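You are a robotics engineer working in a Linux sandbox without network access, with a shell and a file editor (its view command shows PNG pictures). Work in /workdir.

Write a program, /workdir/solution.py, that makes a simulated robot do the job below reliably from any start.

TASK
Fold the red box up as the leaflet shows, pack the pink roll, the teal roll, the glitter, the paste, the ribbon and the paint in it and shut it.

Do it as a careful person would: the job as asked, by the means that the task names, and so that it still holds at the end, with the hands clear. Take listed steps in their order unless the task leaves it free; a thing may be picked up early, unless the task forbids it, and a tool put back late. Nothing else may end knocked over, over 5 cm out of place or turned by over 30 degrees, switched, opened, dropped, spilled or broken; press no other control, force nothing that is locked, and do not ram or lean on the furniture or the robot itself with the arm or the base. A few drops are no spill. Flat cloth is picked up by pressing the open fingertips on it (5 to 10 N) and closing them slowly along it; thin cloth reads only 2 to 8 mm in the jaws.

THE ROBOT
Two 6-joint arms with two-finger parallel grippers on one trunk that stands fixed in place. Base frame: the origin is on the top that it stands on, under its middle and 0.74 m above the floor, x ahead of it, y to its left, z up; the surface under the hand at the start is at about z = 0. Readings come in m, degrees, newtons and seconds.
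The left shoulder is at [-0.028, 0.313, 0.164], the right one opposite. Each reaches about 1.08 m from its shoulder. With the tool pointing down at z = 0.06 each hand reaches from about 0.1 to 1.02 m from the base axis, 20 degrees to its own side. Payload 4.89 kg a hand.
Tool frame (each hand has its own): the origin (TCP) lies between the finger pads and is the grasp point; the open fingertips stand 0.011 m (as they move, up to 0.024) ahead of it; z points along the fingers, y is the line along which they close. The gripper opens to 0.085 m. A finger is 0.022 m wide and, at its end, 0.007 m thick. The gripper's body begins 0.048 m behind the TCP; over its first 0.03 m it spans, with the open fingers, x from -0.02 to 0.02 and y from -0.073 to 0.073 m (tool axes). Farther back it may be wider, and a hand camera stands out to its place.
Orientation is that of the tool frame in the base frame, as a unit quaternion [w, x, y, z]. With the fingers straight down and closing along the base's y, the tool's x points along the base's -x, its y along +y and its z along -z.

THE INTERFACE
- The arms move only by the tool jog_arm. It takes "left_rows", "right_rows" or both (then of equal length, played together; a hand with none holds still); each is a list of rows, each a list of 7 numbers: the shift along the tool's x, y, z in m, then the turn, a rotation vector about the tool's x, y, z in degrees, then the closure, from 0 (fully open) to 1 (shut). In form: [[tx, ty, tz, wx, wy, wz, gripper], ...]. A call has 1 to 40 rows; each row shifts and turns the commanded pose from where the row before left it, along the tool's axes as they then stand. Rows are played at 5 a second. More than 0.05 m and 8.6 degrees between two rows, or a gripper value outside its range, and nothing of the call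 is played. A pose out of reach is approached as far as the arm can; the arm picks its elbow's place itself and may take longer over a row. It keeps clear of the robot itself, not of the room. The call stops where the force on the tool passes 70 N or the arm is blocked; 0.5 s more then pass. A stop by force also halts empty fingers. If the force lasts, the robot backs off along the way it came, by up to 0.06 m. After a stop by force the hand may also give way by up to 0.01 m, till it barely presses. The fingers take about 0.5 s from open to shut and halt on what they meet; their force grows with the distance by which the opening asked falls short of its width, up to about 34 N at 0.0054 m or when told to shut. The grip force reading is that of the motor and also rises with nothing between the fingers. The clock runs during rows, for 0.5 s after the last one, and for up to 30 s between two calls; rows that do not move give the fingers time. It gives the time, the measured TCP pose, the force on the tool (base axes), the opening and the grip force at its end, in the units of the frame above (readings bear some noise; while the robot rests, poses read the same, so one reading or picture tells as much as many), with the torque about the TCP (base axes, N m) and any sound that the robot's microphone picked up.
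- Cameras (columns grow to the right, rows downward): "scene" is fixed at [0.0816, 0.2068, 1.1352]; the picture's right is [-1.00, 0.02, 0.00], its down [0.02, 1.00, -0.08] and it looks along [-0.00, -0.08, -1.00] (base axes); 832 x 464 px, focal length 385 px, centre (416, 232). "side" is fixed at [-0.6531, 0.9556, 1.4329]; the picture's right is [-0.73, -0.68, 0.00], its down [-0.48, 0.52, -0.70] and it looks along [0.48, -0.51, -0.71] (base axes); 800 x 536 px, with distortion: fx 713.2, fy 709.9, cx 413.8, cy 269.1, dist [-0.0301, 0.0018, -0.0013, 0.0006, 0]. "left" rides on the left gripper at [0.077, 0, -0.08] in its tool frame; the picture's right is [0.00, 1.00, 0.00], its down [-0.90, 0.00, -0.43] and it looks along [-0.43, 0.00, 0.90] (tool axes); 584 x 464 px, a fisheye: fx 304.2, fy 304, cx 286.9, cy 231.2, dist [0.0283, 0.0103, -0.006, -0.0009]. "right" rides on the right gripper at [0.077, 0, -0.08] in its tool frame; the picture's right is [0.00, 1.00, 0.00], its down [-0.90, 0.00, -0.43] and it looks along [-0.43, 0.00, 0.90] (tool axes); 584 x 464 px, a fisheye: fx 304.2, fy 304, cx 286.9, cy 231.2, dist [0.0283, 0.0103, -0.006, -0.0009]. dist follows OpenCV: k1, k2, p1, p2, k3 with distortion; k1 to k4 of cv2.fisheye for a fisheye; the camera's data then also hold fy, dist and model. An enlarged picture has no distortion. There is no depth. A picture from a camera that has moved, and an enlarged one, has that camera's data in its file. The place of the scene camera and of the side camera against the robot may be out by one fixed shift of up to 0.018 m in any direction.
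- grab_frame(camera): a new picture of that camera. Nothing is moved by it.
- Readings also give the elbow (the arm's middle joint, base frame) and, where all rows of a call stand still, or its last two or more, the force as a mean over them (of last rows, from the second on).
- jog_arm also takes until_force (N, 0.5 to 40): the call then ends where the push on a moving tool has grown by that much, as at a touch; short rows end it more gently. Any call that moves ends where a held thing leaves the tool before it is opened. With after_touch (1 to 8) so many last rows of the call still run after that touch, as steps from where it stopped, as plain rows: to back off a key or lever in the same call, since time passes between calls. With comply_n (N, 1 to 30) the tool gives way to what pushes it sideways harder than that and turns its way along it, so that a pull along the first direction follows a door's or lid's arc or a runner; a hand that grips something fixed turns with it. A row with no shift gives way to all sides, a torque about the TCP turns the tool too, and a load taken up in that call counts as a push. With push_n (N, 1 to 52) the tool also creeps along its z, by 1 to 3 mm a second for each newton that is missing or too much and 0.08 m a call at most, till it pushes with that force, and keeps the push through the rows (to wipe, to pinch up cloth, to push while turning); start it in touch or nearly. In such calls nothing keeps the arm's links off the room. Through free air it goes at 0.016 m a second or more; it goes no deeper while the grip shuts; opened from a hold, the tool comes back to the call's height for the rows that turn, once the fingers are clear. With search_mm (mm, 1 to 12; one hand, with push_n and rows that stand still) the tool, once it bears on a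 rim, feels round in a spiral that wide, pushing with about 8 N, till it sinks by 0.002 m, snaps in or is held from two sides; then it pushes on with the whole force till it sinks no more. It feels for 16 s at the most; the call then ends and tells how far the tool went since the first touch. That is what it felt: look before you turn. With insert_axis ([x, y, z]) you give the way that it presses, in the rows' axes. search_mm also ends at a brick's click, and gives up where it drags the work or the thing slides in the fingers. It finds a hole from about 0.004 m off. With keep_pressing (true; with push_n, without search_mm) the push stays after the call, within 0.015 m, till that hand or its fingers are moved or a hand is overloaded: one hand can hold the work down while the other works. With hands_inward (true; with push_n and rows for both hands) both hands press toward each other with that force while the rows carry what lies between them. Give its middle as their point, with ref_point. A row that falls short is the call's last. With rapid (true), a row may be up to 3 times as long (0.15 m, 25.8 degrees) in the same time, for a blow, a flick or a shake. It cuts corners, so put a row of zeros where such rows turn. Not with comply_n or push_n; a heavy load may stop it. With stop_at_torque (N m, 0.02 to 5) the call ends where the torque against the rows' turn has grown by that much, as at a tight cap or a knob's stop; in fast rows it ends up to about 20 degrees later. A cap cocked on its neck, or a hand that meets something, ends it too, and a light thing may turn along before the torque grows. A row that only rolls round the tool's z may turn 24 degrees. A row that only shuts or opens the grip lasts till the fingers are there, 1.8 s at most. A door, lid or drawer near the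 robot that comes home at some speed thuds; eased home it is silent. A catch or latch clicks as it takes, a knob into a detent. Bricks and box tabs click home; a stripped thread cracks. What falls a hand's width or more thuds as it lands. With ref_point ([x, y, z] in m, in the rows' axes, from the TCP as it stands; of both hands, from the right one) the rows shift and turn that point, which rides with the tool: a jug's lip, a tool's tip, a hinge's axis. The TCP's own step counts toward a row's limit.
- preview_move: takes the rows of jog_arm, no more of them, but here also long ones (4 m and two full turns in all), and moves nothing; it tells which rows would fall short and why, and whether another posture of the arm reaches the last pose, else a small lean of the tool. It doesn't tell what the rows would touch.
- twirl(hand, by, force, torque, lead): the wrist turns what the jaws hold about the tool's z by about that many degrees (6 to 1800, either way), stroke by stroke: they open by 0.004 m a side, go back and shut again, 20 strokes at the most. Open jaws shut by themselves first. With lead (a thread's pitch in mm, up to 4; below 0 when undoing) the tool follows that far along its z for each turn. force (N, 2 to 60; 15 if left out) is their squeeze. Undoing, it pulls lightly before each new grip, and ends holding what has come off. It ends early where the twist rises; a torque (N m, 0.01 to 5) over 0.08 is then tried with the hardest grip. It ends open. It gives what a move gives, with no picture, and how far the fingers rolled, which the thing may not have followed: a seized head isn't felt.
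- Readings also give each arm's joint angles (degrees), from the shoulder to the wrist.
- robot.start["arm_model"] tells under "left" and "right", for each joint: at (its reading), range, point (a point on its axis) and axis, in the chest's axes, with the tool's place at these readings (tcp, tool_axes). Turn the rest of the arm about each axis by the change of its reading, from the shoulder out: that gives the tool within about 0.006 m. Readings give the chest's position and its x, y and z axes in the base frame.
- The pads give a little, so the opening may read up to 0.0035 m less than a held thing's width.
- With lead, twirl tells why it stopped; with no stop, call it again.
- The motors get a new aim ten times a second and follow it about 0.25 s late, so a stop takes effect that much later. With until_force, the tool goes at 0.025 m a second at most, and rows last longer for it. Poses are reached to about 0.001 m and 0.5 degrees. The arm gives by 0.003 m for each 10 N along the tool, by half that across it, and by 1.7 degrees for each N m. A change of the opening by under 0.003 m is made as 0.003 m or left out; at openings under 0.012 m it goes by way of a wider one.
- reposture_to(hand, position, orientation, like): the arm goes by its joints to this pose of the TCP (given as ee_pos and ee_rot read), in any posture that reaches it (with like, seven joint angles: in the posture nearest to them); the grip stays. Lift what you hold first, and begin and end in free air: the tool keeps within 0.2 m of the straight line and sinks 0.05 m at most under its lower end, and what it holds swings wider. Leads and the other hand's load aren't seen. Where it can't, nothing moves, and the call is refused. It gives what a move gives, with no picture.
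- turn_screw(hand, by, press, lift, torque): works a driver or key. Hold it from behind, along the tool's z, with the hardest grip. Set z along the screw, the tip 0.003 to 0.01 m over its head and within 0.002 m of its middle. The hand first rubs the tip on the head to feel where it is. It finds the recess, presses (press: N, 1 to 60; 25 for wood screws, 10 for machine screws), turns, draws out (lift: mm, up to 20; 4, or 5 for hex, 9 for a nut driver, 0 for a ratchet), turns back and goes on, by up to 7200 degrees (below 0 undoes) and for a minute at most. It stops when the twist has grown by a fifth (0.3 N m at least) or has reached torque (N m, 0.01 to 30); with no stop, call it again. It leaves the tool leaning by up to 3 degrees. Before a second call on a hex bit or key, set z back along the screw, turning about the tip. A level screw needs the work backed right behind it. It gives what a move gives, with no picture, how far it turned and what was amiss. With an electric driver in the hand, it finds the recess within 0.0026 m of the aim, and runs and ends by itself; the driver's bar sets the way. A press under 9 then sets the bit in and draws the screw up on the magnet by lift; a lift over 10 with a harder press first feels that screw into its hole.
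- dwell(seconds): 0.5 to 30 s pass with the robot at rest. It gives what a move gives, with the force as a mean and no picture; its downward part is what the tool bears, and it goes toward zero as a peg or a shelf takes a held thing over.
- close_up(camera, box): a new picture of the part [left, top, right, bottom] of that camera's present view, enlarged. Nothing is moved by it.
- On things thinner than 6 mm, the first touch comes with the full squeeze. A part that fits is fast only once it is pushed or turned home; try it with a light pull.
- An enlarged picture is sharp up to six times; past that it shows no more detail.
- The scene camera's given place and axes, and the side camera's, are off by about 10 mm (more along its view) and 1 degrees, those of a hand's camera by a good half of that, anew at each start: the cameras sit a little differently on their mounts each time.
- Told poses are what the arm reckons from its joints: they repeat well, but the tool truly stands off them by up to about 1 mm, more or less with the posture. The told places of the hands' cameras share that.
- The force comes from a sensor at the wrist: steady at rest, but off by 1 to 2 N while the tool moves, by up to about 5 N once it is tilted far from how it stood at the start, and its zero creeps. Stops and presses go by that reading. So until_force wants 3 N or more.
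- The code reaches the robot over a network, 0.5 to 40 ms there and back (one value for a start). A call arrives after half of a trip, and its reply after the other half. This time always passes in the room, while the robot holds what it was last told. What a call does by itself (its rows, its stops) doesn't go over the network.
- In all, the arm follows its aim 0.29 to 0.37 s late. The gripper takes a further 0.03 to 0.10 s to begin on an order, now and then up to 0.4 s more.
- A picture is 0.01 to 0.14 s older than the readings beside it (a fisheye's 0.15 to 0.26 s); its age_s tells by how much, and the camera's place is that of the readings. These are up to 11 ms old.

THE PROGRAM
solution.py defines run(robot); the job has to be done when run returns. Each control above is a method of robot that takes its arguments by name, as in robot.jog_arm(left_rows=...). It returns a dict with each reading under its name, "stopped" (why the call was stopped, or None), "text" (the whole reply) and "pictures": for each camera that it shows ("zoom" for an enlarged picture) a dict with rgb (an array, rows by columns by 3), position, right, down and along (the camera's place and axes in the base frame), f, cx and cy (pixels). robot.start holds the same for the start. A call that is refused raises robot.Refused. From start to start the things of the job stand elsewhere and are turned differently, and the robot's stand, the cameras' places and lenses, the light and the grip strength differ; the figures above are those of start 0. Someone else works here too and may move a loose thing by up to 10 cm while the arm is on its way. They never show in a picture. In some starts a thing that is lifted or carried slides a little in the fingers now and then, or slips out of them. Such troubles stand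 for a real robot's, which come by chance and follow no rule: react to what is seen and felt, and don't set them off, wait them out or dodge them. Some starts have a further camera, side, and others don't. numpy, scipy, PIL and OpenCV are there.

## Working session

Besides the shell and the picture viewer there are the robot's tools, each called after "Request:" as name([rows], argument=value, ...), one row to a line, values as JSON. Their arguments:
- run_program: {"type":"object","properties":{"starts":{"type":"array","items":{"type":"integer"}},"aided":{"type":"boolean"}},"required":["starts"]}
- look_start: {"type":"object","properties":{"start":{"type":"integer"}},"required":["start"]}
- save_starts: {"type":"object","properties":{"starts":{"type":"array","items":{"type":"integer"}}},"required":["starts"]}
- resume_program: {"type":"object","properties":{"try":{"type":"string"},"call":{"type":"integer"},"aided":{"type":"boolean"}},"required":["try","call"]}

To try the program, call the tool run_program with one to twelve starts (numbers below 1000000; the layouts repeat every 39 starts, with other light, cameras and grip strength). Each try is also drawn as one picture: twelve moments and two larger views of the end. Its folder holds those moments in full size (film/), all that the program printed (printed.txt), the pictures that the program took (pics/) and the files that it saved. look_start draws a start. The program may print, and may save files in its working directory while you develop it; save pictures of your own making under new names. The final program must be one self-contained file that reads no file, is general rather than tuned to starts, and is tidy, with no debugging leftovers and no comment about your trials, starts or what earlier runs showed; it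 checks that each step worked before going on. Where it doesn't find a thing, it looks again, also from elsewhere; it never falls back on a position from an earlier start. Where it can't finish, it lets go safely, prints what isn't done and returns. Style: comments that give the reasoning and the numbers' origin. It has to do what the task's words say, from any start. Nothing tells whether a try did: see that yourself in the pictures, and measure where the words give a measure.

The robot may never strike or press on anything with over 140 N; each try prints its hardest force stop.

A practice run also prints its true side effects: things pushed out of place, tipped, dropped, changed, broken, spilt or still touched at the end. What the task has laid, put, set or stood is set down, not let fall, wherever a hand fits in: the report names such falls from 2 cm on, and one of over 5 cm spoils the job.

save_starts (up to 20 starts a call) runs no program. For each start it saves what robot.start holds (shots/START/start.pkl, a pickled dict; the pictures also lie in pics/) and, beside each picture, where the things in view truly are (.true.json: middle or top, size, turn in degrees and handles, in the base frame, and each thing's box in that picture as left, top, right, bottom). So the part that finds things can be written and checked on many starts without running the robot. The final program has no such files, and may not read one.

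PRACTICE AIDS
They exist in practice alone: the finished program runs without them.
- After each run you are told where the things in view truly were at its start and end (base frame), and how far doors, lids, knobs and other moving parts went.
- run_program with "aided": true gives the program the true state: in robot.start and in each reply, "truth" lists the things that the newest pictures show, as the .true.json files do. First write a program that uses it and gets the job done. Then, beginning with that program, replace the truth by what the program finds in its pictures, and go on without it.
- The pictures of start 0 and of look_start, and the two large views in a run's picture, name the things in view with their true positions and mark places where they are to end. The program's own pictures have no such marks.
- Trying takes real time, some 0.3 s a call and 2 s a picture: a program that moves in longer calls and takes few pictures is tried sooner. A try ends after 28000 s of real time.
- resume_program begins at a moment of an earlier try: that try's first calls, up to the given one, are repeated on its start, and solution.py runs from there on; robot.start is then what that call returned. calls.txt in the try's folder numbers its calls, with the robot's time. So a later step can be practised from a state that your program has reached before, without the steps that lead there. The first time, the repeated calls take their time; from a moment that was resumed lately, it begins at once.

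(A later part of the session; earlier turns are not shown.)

```bash
cd /workdir; cat dev.py; cat steps.py
```

```text
"""dev rig v2: everything in mm, keys in the box frame"""
import numpy as np, builtins, pickle
from scipy.spatial.transform import Rotation as Rot
import kin
np.set_printoptions(precision=1,suppress=True,linewidth=170)
_log=[None]
def print(*a,**k):
    if _log[0] is None: _log[0]=open('/workdir/log.txt','w')
    builtins.print(*a,**k,file=_log[0],flush=True)
DOWN=np.diag([-1.,1,-1]); Z=np.array([0,0,1.])
def fm(v): return '('+' '.join('%.1f'%x for x in v)+')'
def A(*a): return np.array(a,float)
def unit(v): v=np.asarray(v,float); return v/np.linalg.norm(v)
def sin(a): return np.sin(np.radians(a))
def cos(a): return np.cos(np.radians(a))
def rot(ax,deg):
    ax={'x':(1,0,0),'y':(0,1,0),'z':(0,0,1)}.get(ax) if isinstance(ax,str) else ax
    return Rot.from_rotvec(unit(ax)*np.radians(deg)).as_matrix()
def O(cam,lean=0,to=0):
    """fingers down, hand camera toward azimuth cam, body leaning by lean toward azimuth to"""
    return rot((-sin(to),cos(to),0),lean)@rot('z',cam+180)@DOWN
def tipz(w): return 23.9-57.15+np.sqrt(57.15**2-(w/2-5)**2)
SHORT={'red box right side':'Rs','red box left side':'Ls','red box right back ear':'Rb','red box left back ear':'Lb','red box right front ear':'Rf','red box left front ear':'Lf','red box front wall':'F','red box wall top':'T','red box inner wall':'I','red box back wall':'B','red box lid':'Lid','red box lid flap':'Fl','red box right lid wing':'Rw','red box left lid wing':'Lw'}
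OTHER={'left':'right','right':'left'}
class Near(Exception): pass
class Rig:
    def __init__(s,robot,start=1):
        s.robot=robot
        if 'left_ee_pos' not in robot.start or 'left_grip_width' not in robot.start: s.r=robot.dwell(seconds=0.5)
        else: s.r=robot.start
        s.cams=pickle.load(open(f'/workdir/shots/{start}/start.pkl','rb'))['pictures']
        s.cmd={}; s.w={}; s.truth={}; s.c=np.zeros(3); s.B=np.eye(3); s.n=0; s.limit=-5
        for h in OTHER:
            s.sync(h); s.w[h]=float(np.clip(s.r[h+'_grip_width']*1000,0,85))
            if s.w[h]<2: s.w[h]=0.
        s.note(robot.start)
    def note(s,r):
        s.seen=set()
        for t in r.get('truth') or []: s.truth[t['name']]=t; s.seen.add(t['name'])
    def meas(s,h):
        q=s.r[h+'_ee_rot']; return np.array(s.r[h+'_ee_pos'])*1000,Rot.from_quat([q[1],q[2],q[3],q[0]]).as_matrix()
    def sync(s,h): s.cmd[h]=s.meas(h)
    def local(s,h,cmd=True):
        p,R=s.cmd[h] if cmd else s.meas(h); return s.B.T@(p-s.c),s.B.T@R
    def check(s,paths,n):
        worst=(1,'')
        for i in sorted(set(range(0,n,2))|{n-1}):
            ks={h:kin.ik(h,*(lambda k:(k[0]/1000,k[1]))(paths[h][i] if h in paths else s.cmd[h])) for h in s.cmd}
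            if any(k is None for k in ks.values()): raise Near('no IK')
            for h in paths:
                d=kin.room(ks[h][1]); worst=min(worst,(d[0],h+' '+d[1]),((157-ks[h][0][2])/200+0.008,h+' elbow'))
            worst=min(worst,kin.between(ks['left'][1],ks['right'][1]))
        if worst[0]<0.008: print('  near %.0f %s'%(worst[0]*1000,worst[1]))
        if worst[0]*1000<s.limit: raise Near(worst[1])
    def play(s,paths,**kw):
        n=max(len(v) for v in paths.values())
        paths={h:list(v)+[v[-1]]*(n-len(v)) for h,v in paths.items()}
        s.check(paths,n)
        for a in range(0,n,40):
            args={}
            for h,v in paths.items():
                p0,R0=s.cmd[h]; rows=[]
                for p,R,w in v[a:a+40]:
                    rows.append([*map(float,R0.T@(p-p0)/1000),*map(float,np.degrees(Rot.from_matrix(R0.T@R).as_rotvec())),float(1-w/85)])
                    p0,R0=p,R
                args[h+'_rows']=rows; s.cmd[h]=(p0,R0); s.w[h]=w
            s.r=s.robot.jog_arm(**args,**kw); s.n+=1
            ex=[l for l in s.r['text'].split('head pan')[-1].split('\n')[1:] if 'stops so far' not in l and not l.startswith('stopped in') and l.strip()]
            if ex: print('  NOTE',' / '.join(ex)[:200])
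            if s.r['stopped'] or 'push_n' in kw:
                for h in (s.cmd if 'limit' in (s.r['stopped'] or '') else paths): s.sync(h)
                if s.r['stopped']:
                    print('  STOP',s.r['stopped'][:90]); return False
        return True
    def line(s,h,keys,step):
        """keys: (p,R,w,step) in the box frame; None keeps"""
        p0,R0=s.cmd[h]; w0=s.w[h]; out=[]
        for k in keys:
            k=tuple(k)+(None,)*(4-len(k))
            p1=p0 if k[0] is None else s.c+s.B@np.asarray(k[0],float); R1=R0 if k[1] is None else s.B@k[1]; w1=w0 if k[2] is None else k[2]
            rv=Rot.from_matrix(R0.T@R1).as_rotvec()
            n=int(max(1,np.ceil(np.linalg.norm(p1-p0)/(k[3] or step)-1e-6),np.ceil(np.degrees(np.linalg.norm(rv))/8)))
            for i in range(1,n+1): out.append((p0+(p1-p0)*i/n,R0@Rot.from_rotvec(rv*i/n).as_matrix(),w1))
            p0,R0,w0=p1,R1,w1
        return out
    def go(s,h,*keys,step=30,**kw): return s.play({h:s.line(h,keys,step)},**kw)
    def go2(s,ks,step=30,**kw): return s.play({h:s.line(h,k,step) for h,k in ks.items()},**kw)
    def by(s,h,d,step=30,rest=0,**kw): return s.go(h,(s.local(h)[0]+d,),*[(None,)]*rest,step=step,**kw)
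    def F(s,h): return s.B.T@np.array(s.r[h+'_wrist_force'])
    def P(s,h): return s.local(h,False)[0]
    def say(s,tag,hs=('left','right')):
        print(tag,'t=%.0f'%s.r['time'],' | '.join('%s p%s F%s w%.1f'%(h[0],fm(s.P(h)),fm(s.F(h)),s.r[h+'_grip_width']*1000) for h in hs))
    def look(s,cam='scene',at=None,size=250,tag=''):
        if at is None or cam in OTHER: x=s.robot.grab_frame(camera=cam)
        else:
            c=s.cams[cam]; d=(s.c+s.B@np.asarray(at,float))/1000-c['position']; z=d@c['along']; u=c['cx']+c['f']*(d@c['right'])/z; v=c['cy']+c['f']*(d@c['down'])/z; w=c['f']*size/1000/z/2
            H,W=c['rgb'].shape[:2]; hh=w*H/W
            x=s.robot.close_up(camera=cam,box=[int(max(0,u-w)),int(max(0,v-hh)),int(min(W,u+w)),int(min(H,v+hh))])
        s.note(x); s.tell(tag); return x
    def ang(s,k): return next(t['now'] for n,t in s.truth.items() if SHORT.get(n)==k)
    def tell(s,tag=''):
        b=s.truth.get('red box')
        print('  T',tag,('box %s %s tilt %s'%(b['centre'],b['yaw']+90,b['tilt']) if 'red box' in s.seen else ''),' '.join('%s=%.0f'%(SHORT.get(n,n),t['now']) for n,t in s.truth.items() if n in s.seen and 'now' in t and abs(t['now'])>0.5))
    def frame(s,yaw_near=None):
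        """box frame from the truth: all pivots of base hinges give a finer fit than the rounded yaw"""
        b=s.truth['red box']; s.c=A(*b['centre'][:2],0)*1000; s.B=rot('z',b['yaw']+90)
    def world(s): s.c=np.zeros(3); s.B=np.eye(3)
def tip(p,R,w,side=0):
    """TCP position that puts the fingertip (inner edge of the pad on tool side ±y) at p"""
    return np.asarray(p,float)-R@A(0,side*w/2,tipz(w))
def press(g,h,force,d=-Z,k=3.0,tol=None,most=8):
    """push along d by force feedback"""
    f0=g.F(h) if h not in g.__dict__.setdefault('zero',{}) else g.zero[h]
    tol=tol or max(1,0.12*force); f=0
    for i in range(most):
        g.by(h,d*float(np.clip((force-f)/k,-3,7)),step=3,rest=2); f=-(g.F(h)-f0)@d
        if abs(f-force)<tol: break
    return f
from dev import *
PIV={'Ls':(0,86.4),'Rs':(0,-86.4),'F':(-71.5,0),'B':(71.5,0)}
def find(g,cams=('left','right','scene')):
    for c in cams:
        g.look(c)
        if 'red box' in g.seen: break
    b=g.truth['red box']; a=[(0,0)]; w=[b['centre'][:2]]
    for n in g.seen:
        k=SHORT.get(n)
        if k in PIV: a.append(PIV[k]); w.append(g.truth[n]['pivot'][:2])
    a=np.array(a,float); w=np.array(w)*1000; da,dw=a-a.mean(0),w-w.mean(0); y0=np.radians(b['yaw']+90)
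    k=60.**2; yaw=np.degrees(np.arctan2((da[:,0]*dw[:,1]-da[:,1]*dw[:,0]).sum()+k*np.sin(y0),(da*dw).sum()+k*np.cos(y0)))
    g.B=rot('z',yaw); g.c=A(*(w.mean(0)-g.B[:2,:2]@a.mean(0)),0); g.yaw=yaw
def home(g):
    c,B=g.c,g.B; g.world()
    g.go2({'left':[(A(250,110,170),O(180),0)],'right':[(A(410,-140,170),O(0),0)]}); g.c,g.B=c,B
def drag(g,goal=(288,57,-15)):
    spots={'left':A(40,0,0),'right':A(220,0,0)}; Rs={'left':O(150),'right':O(-60)}
    g.go2({h:[(tip(spots[h]+A(0,0,70),Rs[h],0),Rs[h],0)] for h in spots})
    g.go2({h:[(tip(spots[h]+A(0,0,5),Rs[h],0),)] for h in spots},step=15)
    for h in spots: press(g,h,13)
    g.say('pressed')
    for i in range(5):
        find(g); dc=g.B.T@(A(goal[0],goal[1],0)-g.c); dy=goal[2]-g.yaw; print('err',dc,dy)
        if np.linalg.norm(dc)<4 and abs(dy)<2: break
        if i==0: dc=dc*0.5; dy*=0.3
        ks={}
        for h in spots:
            p,R=g.local(h); d=(dc+(rot('z',dy)-np.eye(3))@p)/0.8; ks[h]=(p,d)
        n=int(np.ceil(max(np.linalg.norm(d) for p,d in ks.values())/4))
        g.go2({h:[(p+d*(j+1)/n,) for j in range(n)] for h,(p,d) in ks.items()}); g.say('dragged')
    g.go2({h:[(g.local(h)[0]+A(0,0,8),None,None,4),(g.local(h)[0]+A(0,0,90),)] for h in spots})
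def hold(g,h,at,R,force=22):
    g.go(h,(tip(A(*at,100),R,0),R,0)); g.go(h,(tip(A(*at,9),R,0),),step=20); f=press(g,h,force); g.say('hold',[h])
def unhold(g,h):
    p,R=g.local(h); g.go(h,(p+A(0,0,12),None,None,4),(p+A(0,0,100),)); g.sync(h)
def az(d): return np.degrees(np.arctan2(d[1],d[0]))
def lift(g,h,out,hinge,reach,push=10,inward=False):
    """closed peg, its narrow side against the edge. returns the function that places its pushing corner"""
    R=O(az(out)+180*inward,1.5,az(out)+180)
    pad=lambda r,z: hinge+out*r+Z*z-R@A(11 if inward else -11,0,tipz(0))
    g.go(h,(pad(reach+3,100),R,0)); g.go(h,(pad(reach+3,4),),step=20)
    f0=g.F(h); g.go(h,(pad(reach+3,-2),),(None,),(None,),step=2); f=(g.F(h)-f0)[2]; zt=g.P(h)[2]-pad(0,0)[2]; print('  table %.1f force %.1f'%(zt,f))
    z0=zt-0.8; r=reach-push/6
    g.go(h,(pad(reach+3,z0),),(pad(r,z0),),(None,),(None,),step=1.5)
    for i in range(6):
        f=(g.F(h)-f0)@out; print('  edge %.1f'%r,fm(g.F(h)-f0),fm(g.P(h)-pad(0,0)))
        if f>push*0.85: break
        r-=np.clip((push-f)/5,0.4,1.5); g.go(h,(pad(r,z0),),(None,),(None,))
    return pad,r,z0,zt
def side(g,s,peak=140):
    h='left' if s>0 else 'right'; o=OTHER[h]
    hold(g,o,(45*s,-20*s),O(0,20,0) if s>0 else O(150,20,150))
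    out=A(0,s,0); pad,r,z0,zt=lift(g,h,out,A(-54 if s>0 else 35,86.4*s,0),51.1,12)
    L=50.5
    g.go(h,*[(pad(r-L+L*cos(a)+1.2*sin(a),z0+(L-1.5)*sin(a)),) for a in np.r_[3,7:56:6]]); g.say('arc'); g.look(h)
    face=lambda a,r: pad(r*cos(a)+1.5*sin(a),zt+1.5+r*sin(a)-1.5*cos(a))
    g.go(h,(pad(15,zt+37),),*[(face(a,38),) for a in np.linspace(90,peak,7)],(None,),step=5); g.say('over'); g.look(h)
    g.robot.dwell(seconds=12)
    g.go(h,*[(face(a,38),) for a in np.linspace(peak,90,4)],(pad(25,42),),(pad(25,110),),step=10); g.look(h)
    unhold(g,o)
def ear(g,a,s,peak=145,wait=8):
    h='left' if a<0 else 'right'; S=rot('x',-s*13); R=O(90 if a<0 else -90)
    def peg(phi,z,gap=0,r=36):
        d=S@A(a*cos(phi),-s*sin(phi),0); n=S@A(a*sin(phi),s*cos(phi),0)
        return tip(A(68.3*a,86.4*s,1.5)+S@Z*z+r*d+(11*abs(n@R[:,0])+13*abs(n@R[:,1])+1.5+gap+max(0,-30*n[2]))*n,R,0)
    g.go(h,(peg(0,20,7)+Z*85,R,0)); g.go(h,(peg(0,20,7),),step=20)
    g.go(h,*[(peg(p,20),) for p in np.linspace(0,peak,19)],(None,)); g.say('ear %d'%peak); g.look(h); g.robot.dwell(seconds=wait)
    g.go(h,*[(peg(p,20),) for p in np.linspace(peak,60,8)],(peg(60,20)+Z*85,)); g.look(h)
def ears(g):
    for a,s in((-1,1),(-1,-1),(1,-1),(1,1)):
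        if a<0: 
            if s>0: hold(g,'right',(45,0),O(0,20,0))
        elif s<0:
            unhold(g,'right'); g.go('left',(A(-60,0,130),)); find(g); hold(g,'left',(-25,0),O(150,20,170))
        ear(g,a,s); g.say('MARK ear')
    unhold(g,'left')
def peg(g,h,out,hinge,reach,inward,depth):
    R=O(az(out)+180*inward,1.5,az(out)+180)
    pad=lambda r,z: hinge+out*r+Z*z-R@A(11 if inward else -11,0,tipz(0))
    g.go(h,(pad(reach+3,110),R,0)); g.go(h,(pad(reach+3,4),),step=20)
    f0=g.F(h); g.go(h,(pad(reach+3,-2),),(None,),(None,),step=2); f=(g.F(h)-f0)[2]; zt=g.P(h)[2]-pad(0,0)[2]; print('  table %.1f force %.1f'%(zt,f))
    z0=-2+(f-3)/3.2; r=reach-depth
    g.go(h,(pad(reach+3,z0),),(pad(r,z0),),(None,),(None,),step=1.5); print('  edge %.1f'%r,fm(g.F(h)-f0),fm(g.P(h)-pad(0,0)))
    return pad,r,z0,zt
def front_up(g):
    h='left'; hold(g,'right',(20,0),O(0,20,0))
    pad,r,z0,zt=peg(g,h,A(-1,0,0),A(-71.5,-10,0),105.5,True,2.5); g.look(h)
    ch=lambda a: r-np.interp(a,[0,12,30,56],[0,0.3,3.5,5])
    g.go(h,*[(pad(ch(a)*cos(a),z0+ch(a)*sin(a)),) for a in np.r_[2,5:58:4]]); g.say('arc'); g.look(h)
    g.go(h,(pad(40,78),),(pad(20,76),),(pad(0,76),),step=6); g.say('up'); g.look(h); g.robot.dwell(seconds=5)
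    g.go(h,(pad(75,70),),step=10); g.look(h); g.say('MARK front up')
def roll(g):
    h='left'; R=O(90); w=55
    inner=lambda u,z,w: A(u-w/2,0,z+tipz(w))      # pad-side tip corner of the inner finger
    g.go(h,(inner(-145,90,w)+A(20,0,0)*0,R,w)) if False else None
    g.go(h,(A(-165,0,135),),(A(-150,0,150),R,0))
    g.go(h,(inner(-150,72,0),R,0),)
    path=[(-100,72),(-76,74),(-62,74),(-48,68),(-38,58),(-33,52)]
    g.go(h,*[(inner(u,z,0),) for u,z in path],step=6); g.say('over'); g.look(h); g.look('side',(-60,0,40),200)
    g.go(h,*[(inner(-33,52,w),None,w) for w in(8,16,24,32,40,48,55)],(None,)); g.say('opened'); g.look(h)
    g.go(h,(inner(-33,38,55),),step=4); g.go(h,(inner(-33,38,48),None,48),(inner(-33,38,41),None,41)); g.say('caught'); g.look(h)
    g.go(h,(inner(-33,22,41),),step=4); g.say('down'); g.look(h); g.look('side',(-60,0,40),200)
    for w in(33,26,19,13):
        g.go(h,(inner(-74+w,20,w),None,w),(None,)); g.say('close'); g.look(h)
    g.go(h,(inner(-74+10,20,10),None,0),(None,),(None,)); g.say('shut'); g.look(h)
    g.go(h,(None,None,30),(None,),(None,)); g.look(h); g.by(h,A(0,0,100)); g.look(h); g.say('MARK rolled')
```

```bash
cd /workdir; cat kin.py; cat vis.py; cat t_vis.py; cat solution.py; cat cam.py
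```

```text
import numpy as np
from scipy.spatial.transform import Rotation as Rot
# UR5e pair, mirrored. Work in "right arm" space; left arm mirrored in y.
M=np.diag([1.,-1,1])
L1,L2,OFF,D5,D6=0.425,0.392,0.134,0.1,0.242
BASE=np.array([0.06,-0.42,0.164])
def ik(h,p,R):
    """returns joint angles (6, deg) and the points of the arm; None if unreachable"""
    p=np.asarray(p,float)
    if h=='left': p=M@p; R=M@R@M
    z=R[:,2]; w=p-D6*z-BASE; d=np.hypot(w[0],w[1])
    if d<OFF+1e-4: return None
    q1=np.arctan2(w[1],w[0])-np.arcsin(OFF/d)
    f=np.array([np.cos(q1),np.sin(q1),0]); n=np.array([-f[1],f[0],0]); up=np.array([0,0,1.])
    a=np.cross(z,n); s5=np.linalg.norm(a); a/=s5      # from wrist 2 joint toward tool axis
    w1=w-D5*a-OFF*n; r,hh=w1@f,w1[2]; D=np.hypot(r,hh)
    c=(D*D-L1*L1-L2*L2)/(2*L1*L2)
    if abs(c)>1: return None
    q3=np.arccos(c); q2=np.arctan2(r,hh)-np.arctan2(L2*np.sin(q3),L1+L2*np.cos(q3))
    el=L1*(np.sin(q2)*f+np.cos(q2)*up)
    pitch=np.arctan2(a@f,a@up)
    q4=np.pi/2-(pitch-q2-q3-np.pi/2+np.pi/2)*1.0
    q4=np.degrees(q2+q3-pitch)+90
    q5=np.degrees(np.arctan2(s5,(z@n)))
    x=R[:,0]; q6=np.degrees(np.arctan2(np.cross(-a,x)@z,-a@x))
    q=np.array([np.degrees(q1),np.degrees(q2),np.degrees(q3),q4,q5,q6])
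    B=BASE
    caps=[('base',B-[0,0,0.164],B+[0,0,0.02],0.065),('sh',B+0.04*n,B+0.16*n,0.06),('up',B+0.138*n,B+el+0.138*n,0.055),
          ('el',B+el+0.01*n,B+el+0.16*n,0.062),('fore',B+el+0.007*n,B+w1+0.007*n,0.042),
          ('w1',B+w1-0.015*n,B+w1+0.127*n,0.043),('w2',B+w1+OFF*n-0.015*a,B+w,0.043),('w3',B+w-0.015*z,B+w+0.1*z,0.043),
          ('body',p-0.14*z,p-0.085*z,0.04),('kn',p-0.065*z-0.045*R[:,1],p-0.065*z+0.045*R[:,1],0.02),
          ('cam',p-0.088*z+0.04*x,p-0.088*z+0.08*x,0.02)]
    if h=='left': caps=[(nm,M@u,M@v,r) for nm,u,v,r in caps]
    return q,caps
def segdist(p1,q1,p2,q2):
    d1,d2,r=q1-p1,q2-p2,p1-p2; a,e,f=d1@d1+1e-12,d2@d2+1e-12,d2@r; c=d1@r; b=d1@d2; den=a*e-b*b
    s=np.clip((b*f-c*e)/den,0,1) if den>1e-12 else 0.
    t=(b*s+f)/e
    if t<0: t=0; s=np.clip(-c/a,0,1)
    elif t>1: t=1; s=np.clip((b-c)/a,0,1)
    return np.linalg.norm(p1+d1*s-p2-d2*t)
A=lambda *a: np.array(a,float)
POST=[(A(0,0,0),A(0,0,0.05),0.055),(A(-0.03,0,0.1),A(0.05,0,0.1),0.04),(A(0,0,0.1),A(-0.1,0,0.8),0.035)]
def boxdist(P,lo,hi): return np.linalg.norm(np.maximum(0,np.maximum(lo-P,P-hi)),axis=-1).min()
def leafdist(P):
    # wedge: face from (0.33,z0) to (0.46,0.27), back to 0.54; y>0.20
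    dy=np.maximum(0,0.20-P[:,1]); n1=A(-0.27,0.10)/np.hypot(0.27,0.10)
    d=np.maximum.reduce([(P[:,0]-0.32)*n1[0]+P[:,2]*n1[1],P[:,2]-0.275,P[:,0]-0.55,0*dy])
    return np.hypot(d,dy).min()
def room(caps):
    out=[]
    for nm,u,v,r in caps[2:]:
        P=u+np.linspace(0,1,12)[:,None]*(v-u)
        out+=[(P[:,1].min()+0.55-r,nm+'/wallR'),(0.76-P[:,0].max()-r,nm+'/wallF'),(boxdist(P,A(0.52,-0.6,0.47),A(0.8,0.7,0.8))-r,nm+'/shelf'),(leafdist(P)-r,nm+'/leaf')]
        if nm not in('up','kn','body','cam'): out.append((P[:,2].min()-r,nm+'/table'))
        out+=[(segdist(u,v,a,b)-r-rr,nm+'/post') for a,b,rr in POST]
    d=dict((c[0],c) for c in caps)
    for a in('w1','w2','w3','body','cam','kn'):
        for b in('base','sh','up')+(('fore',) if a in('body','cam','kn') else ()):
            out.append((segdist(*d[a][1:3],*d[b][1:3])-d[a][3]-d[b][3],a+'/own '+b))
    return min(out)
def between(c1,c2):
    return min((segdist(u,v,a,b)-r-rr,n1+'/'+n2) for n1,u,v,r in c1 for n2,a,b,rr in c2)
if __name__=='__main__':
    import pickle
    from lib import pose,rot,DOWN
    np.set_printoptions(precision=3,suppress=True)
    d=pickle.load(open('shots/0/start.pkl','rb'))
    for h in('left','right'):
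        q,c=ik(h,*pose(d,h)); print(q,d[h+'_joint angles'],room(c))
    print(ik('left',[0.1605,0.0391,0.0499],rot('y',45)@DOWN)[0],'[37.9, 14.8, 0.0, 123.3, 99.8, 64.4, 29.0]')
    q,c=ik('right',[0.268,-0.1954,0.2585],rot('z',-12)@DOWN); print(q,room(c))
    q,c=ik('left',[0.196,0.2206,0.0389],rot('z',-15)@DOWN); print(q,room(c))
    for h in('left','right'):
        print(h)
        for x in np.arange(0.6,0.0,-0.05):
            print('%.2f'%x,' '.join('%4d'%(room(k[1])[0]*1000) if (k:=ik(h,[x,y,0.04],DOWN)) else '   .' for y in np.arange(0.3,-0.45,-0.05)))
        print('    ',' '.join('%4d'%round(y*100) for y in np.arange(0.3,-0.45,-0.05)))
import numpy as np, cv2
from scipy.ndimage import map_coordinates
from scipy.optimize import least_squares
from dev import A,rot,sin,cos,Z,unit
from scipy.spatial.transform import Rotation as Rot
HALF=1.5
def both(half): return half+[(u,-v) for u,v in half[::-1]]
G=dict(side=137.5,ear0=89.5,ear1=136,earL=125.5,chu=105.5,chv=126,fw=86.5,iw0=82,iw1=80,ie=178,bw=86,fe=297.7,f0=76,f1=66,we=124,
       wing=[(128,82),(129.5,90),(135,100),(150,113),(176,124),(232,124),(249,82)])
def build(G):
    """name: parent, a point of the crease, the direction in which the panel lies from it, outline, indices of cut edges"""
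    g=type('g',(),G); P={}
    P['base']=(None,None,None,both([(-71.5,86.4),(71.5,86.4)]),[])
    for s,n in((1,'L'),(-1,'R')):
        P[n+'s']=('base',(0,86.4*s),(0,s),[(-68.3,86.4*s),(-68.3,g.side*s),(68.3,g.side*s),(68.3,86.4*s)],[1])
        for a,m in((-1,'f'),(1,'b')):
            P[n+m]=(n+'s',(68.3*a,0),(a,0),[(u*a,v*s) for u,v in((68.3,g.ear0),(g.earL,g.ear0),(g.earL,g.chv),(g.chu,g.ear1),(68.3,g.ear1))],[0,1,2,3])
    P['F']=('base',(-71.5,0),(-1,0),both([(-71.5,g.fw),(-122.5,g.fw)]),[0,2])
    P['T']=('F',(-122.5,0),(-1,0),both([(-122.5,g.iw0),(-128.8,g.iw0)]),[])
    P['I']=('T',(-128.8,0),(-1,0),both([(-128.8,g.iw0),(-g.ie,g.iw1),(-g.ie,66),(-g.ie,27)]),[0,1,3,5,6])
    P['B']=('base',(71.5,0),(1,0),both([(71.5,g.bw),(122.5,g.bw)]),[0,2])
    P['Lid']=('B',(122.5,0),(1,0),both([(122.5,82),(255.4,82)]),[])
    P['Fl']=('Lid',(255.4,0),(1,0),both([(255.4,g.f0),(g.fe,g.f1)]),[0,1,2])
    for s,n in((1,'L'),(-1,'R')): P[n+'w']=('Lid',(0,82*s),(0,s),[(u,v*s) for u,v in g.wing],range(len(g.wing)-1))
    return P
class Model:
    def __init__(s,G=G,gap=5):
        s.P=build(G); s.names=list(s.P); pts=[]
        for i,(n,(par,hp,hd,poly,cut)) in enumerate(s.P.items()):
            poly=np.array(poly,float)
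            for e in cut:
                a,b=poly[e],poly[(e+1)%len(poly)]; L=np.linalg.norm(b-a); out=A(b[1]-a[1],a[0]-b[0])/L
                out*=np.sign(out@(a-poly.mean(0))); k=max(1,int((L-4)/gap))
                for t in (2+(np.arange(k)+0.5)*(L-4)/k)/L: pts.append([*(a+(b-a)*t),*out,i,e])
        s.pts=np.array(pts); s.own=s.pts[:,4].astype(int)
    def frames(s,st):
        """st: x,y,yaw and crease angles -> rotation and shift of every panel (flat u,v,0 at mid thickness -> base frame)"""
        F={'base':(rot('z',st['yaw']),A(st['x'],st['y'],st.get('z',0)+HALF))}
        for n,(par,hp,hd,_,_) in s.P.items():
            if par:
                R=rot((hd[1],-hd[0],0),st.get(n,0)); p=A(*hp,0); Rp,tp=F[par]; F[n]=(Rp@R,Rp@(p-R@p)+tp)
        return np.array([F[n][0] for n in s.names]),np.array([F[n][1] for n in s.names])
    def points(s,fr,idx,face,off=0):
        q=s.pts[idx]; loc=np.c_[q[:,:2]+off*q[:,2:4],face*HALF]; o=s.own[idx]
        return np.einsum('nij,nj->ni',fr[0][o],loc)+fr[1][o]
    def hidden(s,fr,eye,X,own):
        hid=np.zeros(len(X),bool)
        for i,n in enumerate(s.names):
            e=(eye-fr[1][i])@fr[0][i]; x=(X-fr[1][i])@fr[0][i]; poly=np.array(s.P[n][3],float)
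            z=np.sign(e[2])*HALF; t=(e[2]-z)/(e[2]-x[:,2]+1e-9); q=e[:2]+t[:,None]*(x[:,:2]-e[:2])
            d=np.roll(poly,-1,0)-poly; c=(d[:,0]*(q[:,None,1]-poly[:,1])-d[:,1]*(q[:,None,0]-poly[:,0]))/np.linalg.norm(d,axis=1)
            hid|=((c>-2).all(1)|(c<2).all(1))&(t>0)&(t<0.98)&(own!=i)
        return hid
class View:
    def __init__(s,pic,hand):
        s.hand=hand; s.pic=pic; s.pos=np.array(pic['position'])*1000; s.axes=np.array([pic['right'],pic['down'],pic['along']]).T
        u,_,v=np.linalg.svd(s.axes); s.axes=u@v
        im=cv2.GaussianBlur(pic['rgb'].astype(np.float32),(0,0),0.7); s.diff=im[...,0]-im[...,1]; s.sum=im[...,0]+im[...,1]; s.H,s.W=s.diff.shape
    def pose(s,fix):
        return s.pos+s.axes@fix[:3],s.axes@Rot.from_rotvec(np.radians(fix[3:6])).as_matrix()
    def project(s,X,fix):
        p,R=s.pose(fix); d=(X-p)@R; c=s.pic; r=np.hypot(d[...,0],d[...,1])+1e-9
        if c.get('model')=='fisheye':
            t=np.arctan2(r,d[...,2]); k=c['dist']; m=t*(1+k[0]*t**2+k[1]*t**4+k[2]*t**6+k[3]*t**8)/r
        else: m=1/np.maximum(d[...,2],1)
        return np.stack([c['cx']+c['f']*d[...,0]*m,c['cy']+c.get('fy',c['f'])*d[...,1]*m],-1)
    def at(s,img,uv): return map_coordinates(img,[uv[...,1],uv[...,0]],order=1,mode='nearest')
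def match(M,V,st,fix,reach):
    """for the model's visible edge points: where the red face ends in the picture, within reach (mm)"""
    fr=M.frames(st); eye=V.pose(fix)[0]; idx=np.arange(len(M.pts))
    nrm=fr[0][M.own][:,:,2]; ray=eye-M.points(fr,idx,idx*0); dist=np.linalg.norm(ray,axis=1); c=(ray*nrm).sum(1)/dist; face=np.sign(c)
    X=M.points(fr,idx,face); uv=V.project(X,fix); q=M.pts
    tang=np.einsum('nij,nj->ni',fr[0][M.own],np.c_[-q[:,3],q[:,2],0*idx]); t=V.project(X+tang,fix)-uv
    n=np.c_[t[:,1],-t[:,0]]/np.linalg.norm(t,axis=1)[:,None]; o=((V.project(M.points(fr,idx,face,1),fix)-uv)*n).sum(1); n*=np.sign(o)[:,None]
    ok=(abs(c)>0.2)&(uv[:,0]>6)&(uv[:,0]<V.W-7)&(uv[:,1]>6)&(uv[:,1]<V.H-7)&~M.hidden(fr,eye,X,M.own)
    idx,face,uv,n,dist=idx[ok],face[ok],uv[ok],n[ok],dist[ok]; px=V.pic['f']/dist
    span=np.maximum(reach*px,2.5); K=int(np.ceil(span.max(initial=1)))+4; T=np.arange(-K,K+0.1,0.5)
    P=uv[:,None]+T[None,:,None]*n[:,None]; D=V.at(V.diff,P); S=V.at(V.sum,P); ratio=D/(S+10)
    w=5; Din,Dout,rin,rout,Sout=D[:,:-2*w-1],D[:,2*w+1:],ratio[:,:-2*w-1],ratio[:,2*w+1:],S[:,2*w+1:]
    mid=(Din+Dout)/2; a,b=D[:,w:-w-1]-mid,D[:,w+1:-w]-mid; pos=T[w:-w-1]+0.5*a/(a-b+1e-6)
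    good=(a>0)&(b<=0)&(rin>0.3)&(rout<0.2)&(Din-Dout>20)&(Sout>90)&(abs(pos)<span[:,None])
    j=np.argmin(np.where(good,abs(pos),1e9),1); r=np.arange(len(j)); hit=good[r,j]
    return dict(idx=idx[hit],face=face[hit],n=n[hit],uv=(uv+pos[r,j][:,None]*n)[hit],px=px[hit],tried=idx)
def fit(M,views,st,fixes,free,cal=(),reaches=(12,8,4,2.5,2)):
    """free: name -> prior sigma; cal: hands whose camera mount is fitted too"""
    st=dict(st); fixes={h:f.copy() for h,f in fixes.items()}; names=list(free)
    x0=np.r_[[st.get(n,0) for n in names],np.zeros(6*len(cal))]; sig=np.r_[[free[n] for n in names],[5,5,5,.6,.6,.6]*len(cal)]
    x=np.r_[x0[:len(names)],[v for h in cal for v in fixes[h]]]
    def put(x):
        st.update(zip(names,x))
        for i,h in enumerate(cal): fixes[h]=x[len(names)+6*i:][:6]
    def edge(ms):
        fr=M.frames(st); return [((V.project(M.points(fr,m['idx'],m['face']),fixes[V.hand])-m['uv'])*m['n']).sum(1) for V,m in zip(views,ms)]
    for reach in reaches:
        put(x); ms=[match(M,V,st,fixes[V.hand],reach) for V in views]
        def res(x): put(x); return np.r_[np.concatenate(edge(ms)),0.5*(x-x0)/sig]
        x=least_squares(res,x,loss='cauchy',f_scale=max(0.5,reach/4),x_scale=sig,max_nfev=8).x
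    put(x); return st,fixes,ms,edge(ms)
import glob,cam,time,builtins
from vis import *
import vis
np.set_printoptions(precision=2,suppress=True)
fs=sorted(glob.glob('runs/023_start1/pics/*.png'))[1:]
views=[View(cam.load(f),'left' if 'left' in f else 'right') for f in fs]
M=Model(); fx={h:np.zeros(6) for h in('left','right')}; t=time.time()
st,fx,ms,rs=fit(M,views,dict(x=290,y=55,yaw=-14),fx,dict(x=50,y=50,yaw=20),cal=('left','right'))
print(time.time()-t,st,fx)
for m,r in zip(ms,rs): print(len(m['tried']),len(r),'%.2f'%np.median(abs(r)),end=' | ')
idx=np.concatenate([m['idx'] for m in ms]); r=-np.concatenate([r/m['px'] for r,m in zip(rs,ms)])
ms=[match(M,V,st,fx[V.hand],5) for V in views]; fr=M.frames(st)
idx=np.concatenate([m['idx'] for m in ms]); r=-np.concatenate([((V.project(M.points(fr,m['idx'],m['face']),fx[V.hand])-m['uv'])*m['n']).sum(1)/m['px'] for V,m in zip(views,ms)])
print()
for i,n in enumerate(M.names):
    print(n,' '.join('e%d:%.1f(%d)'%(e,np.median(r[k]),k.sum()) for e in M.P[n][4] if (k:=(M.own[idx]==i)&(M.pts[idx,5]==e)).any()))
# rectified median picture
res=0.25; us=np.arange(305,-190,-res); vs=np.arange(145,-145,-res); U,Vv=np.meshgrid(us,vs,indexing='xy')
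X=np.stack([U,Vv,U*0+3],-1)@rot('z',st['yaw']).T+A(st['x'],st['y'],0); acc=0; ws=0
for V in views:
    uv=V.project(X,fx[V.hand]).astype(np.float32); im=cv2.remap(V.pic['rgb'],uv[...,0],uv[...,1],cv2.INTER_CUBIC).astype(np.float32)
    d=X-V.pos; w=(abs(d[...,2])/np.linalg.norm(d,axis=-1))**6/np.linalg.norm(d,axis=-1)**3*(uv[...,1]>2)*(uv[...,1]<280)*(uv[...,0]>2)*(uv[...,0]<581); acc=acc+im*w[...,None]; ws=ws+w
im=(acc/(ws[...,None]+1e-20)).clip(0,255).astype(np.uint8)[:,:,::-1].copy()
for n,p in M.P.items(): cv2.polylines(im,[np.int32([((305-u)/res*8,(145-v)/res*8) for u,v in p[3]])],True,(0,255,255),1,cv2.LINE_AA,3)
cv2.imwrite('/tmp/a.png',im[:640])
import sys; sys.path.insert(0,'/workdir')
from steps import *
def shot(g,h,p,R):
    g.go(h,(p,R,85),(None,),(None,)); g.look(h)
def run(robot):
    g=Rig(robot); find(g)
    g.go('right',(A(220,-200,200),O(-60)))
    for p,c in(((20,-50,190),90),((-10,-10,110),135),((-20,0,190),180),((0,60,190),225),((0,60,130),270)): shot(g,'left',A(*p),O(c))
    g.go('left',(A(-40,60,200),O(180)))
    g.go('left',(A(-60,130,200),O(150)))
    for p,c in(((200,60,140),-90),((200,0,110),-45),((170,0,140),0),((170,-60,140),45),((170,-60,140),90),((100,-80,100),90)): shot(g,'right',A(*p),O(c))
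import numpy as np,cv2,json,pickle
def project(c,P):
    d=np.asarray(P,float)-np.asarray(c['position']); x=d@np.asarray(c['right']); y=d@np.asarray(c['down']); z=d@np.asarray(c['along'])
    m=c.get('model'); f=c['f']; fy=c.get('fy',f)
    if m=='fisheye':
        r=np.hypot(x,y)+1e-12; t=np.arctan2(r,z); k=c['dist']; td=t*(1+k[0]*t**2+k[1]*t**4+k[2]*t**6+k[3]*t**8)
        a,b=x/r*td,y/r*td
    else:
        z=np.maximum(z,1e-3); a,b=x/z,y/z
        if m=='radial':
            k1,k2,p1,p2,k3=c['dist']; r2=a*a+b*b; s=1+k1*r2+k2*r2**2+k3*r2**3
            a,b=a*s+2*p1*a*b+p2*(r2+2*a*a),b*s+p1*(r2+2*b*b)+2*p2*a*b
    return np.stack([c['cx']+f*a,c['cy']+fy*b],-1)
def load(png):
    c=json.load(open(png[:-4]+'.json')); c['rgb']=cv2.imread(png)[:,:,::-1].copy(); return c
def rectify(c,x0,x1,y0,y1,z,res,frame=None):
    xs=np.arange(x1,x0,-res); ys=np.arange(y1,y0,-res)
    X,Y=np.meshgrid(xs,ys,indexing='ij'); P=np.stack([X,Y,X*0+z],-1)
    if frame is not None: P=P@frame[1].T+frame[0]
    uv=project(c,P).astype(np.float32)
    return cv2.remap(c['rgb'],uv[...,0],uv[...,1],cv2.INTER_LINEAR)
def grid(im,x1,y1,res,st=0.1):
    im=im[:,:,::-1].copy(); H,W=im.shape[:2]
    for x in np.arange(-1,1.01,st):
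        r=int(round((x1-x)/res))
        if 0<=r<H: cv2.line(im,(0,r),(W,r),(0,255,255),1); cv2.putText(im,'%.2f'%x,(2,r-2),0,0.4,(255,0,0),1)
        q=int(round((y1-x)/res))
        if 0<=q<W: cv2.line(im,(q,0),(q,H),(0,255,255),1); cv2.putText(im,'%.2f'%x,(q+2,10),0,0.4,(255,0,0),1)
    return im
```

```bash
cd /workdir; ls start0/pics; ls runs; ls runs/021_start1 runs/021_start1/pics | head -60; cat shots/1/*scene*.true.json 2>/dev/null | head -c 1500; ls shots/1
```

```text
000_left.json
000_left.png
000_right.json
000_right.png
000_scene.json
000_scene.png
000_side.json
000_side.png
003_start1
004_start1
005_start1
006_start1
007_start1
008_start1
009_start1
010_start1
011_start1
012_start1
013_start1
014_start1
015_start1
016_start1
017_start1
018_start1
019_start1
020_start1
021_start1
022_start1
023_start1
runs/021_start1:
calls.txt
film
film.png
pics
printed.txt
solution.py

runs/021_start1/pics:
128_left.json
128_left.png
133_right.json
133_right.png
137_right.json
137_right.png
140_left.json
140_left.png
150_left.json
150_left.png
152_left.json
152_left.png
154_left.json
154_left.png
158_left.json
158_left.png
pics
start.pkl
```

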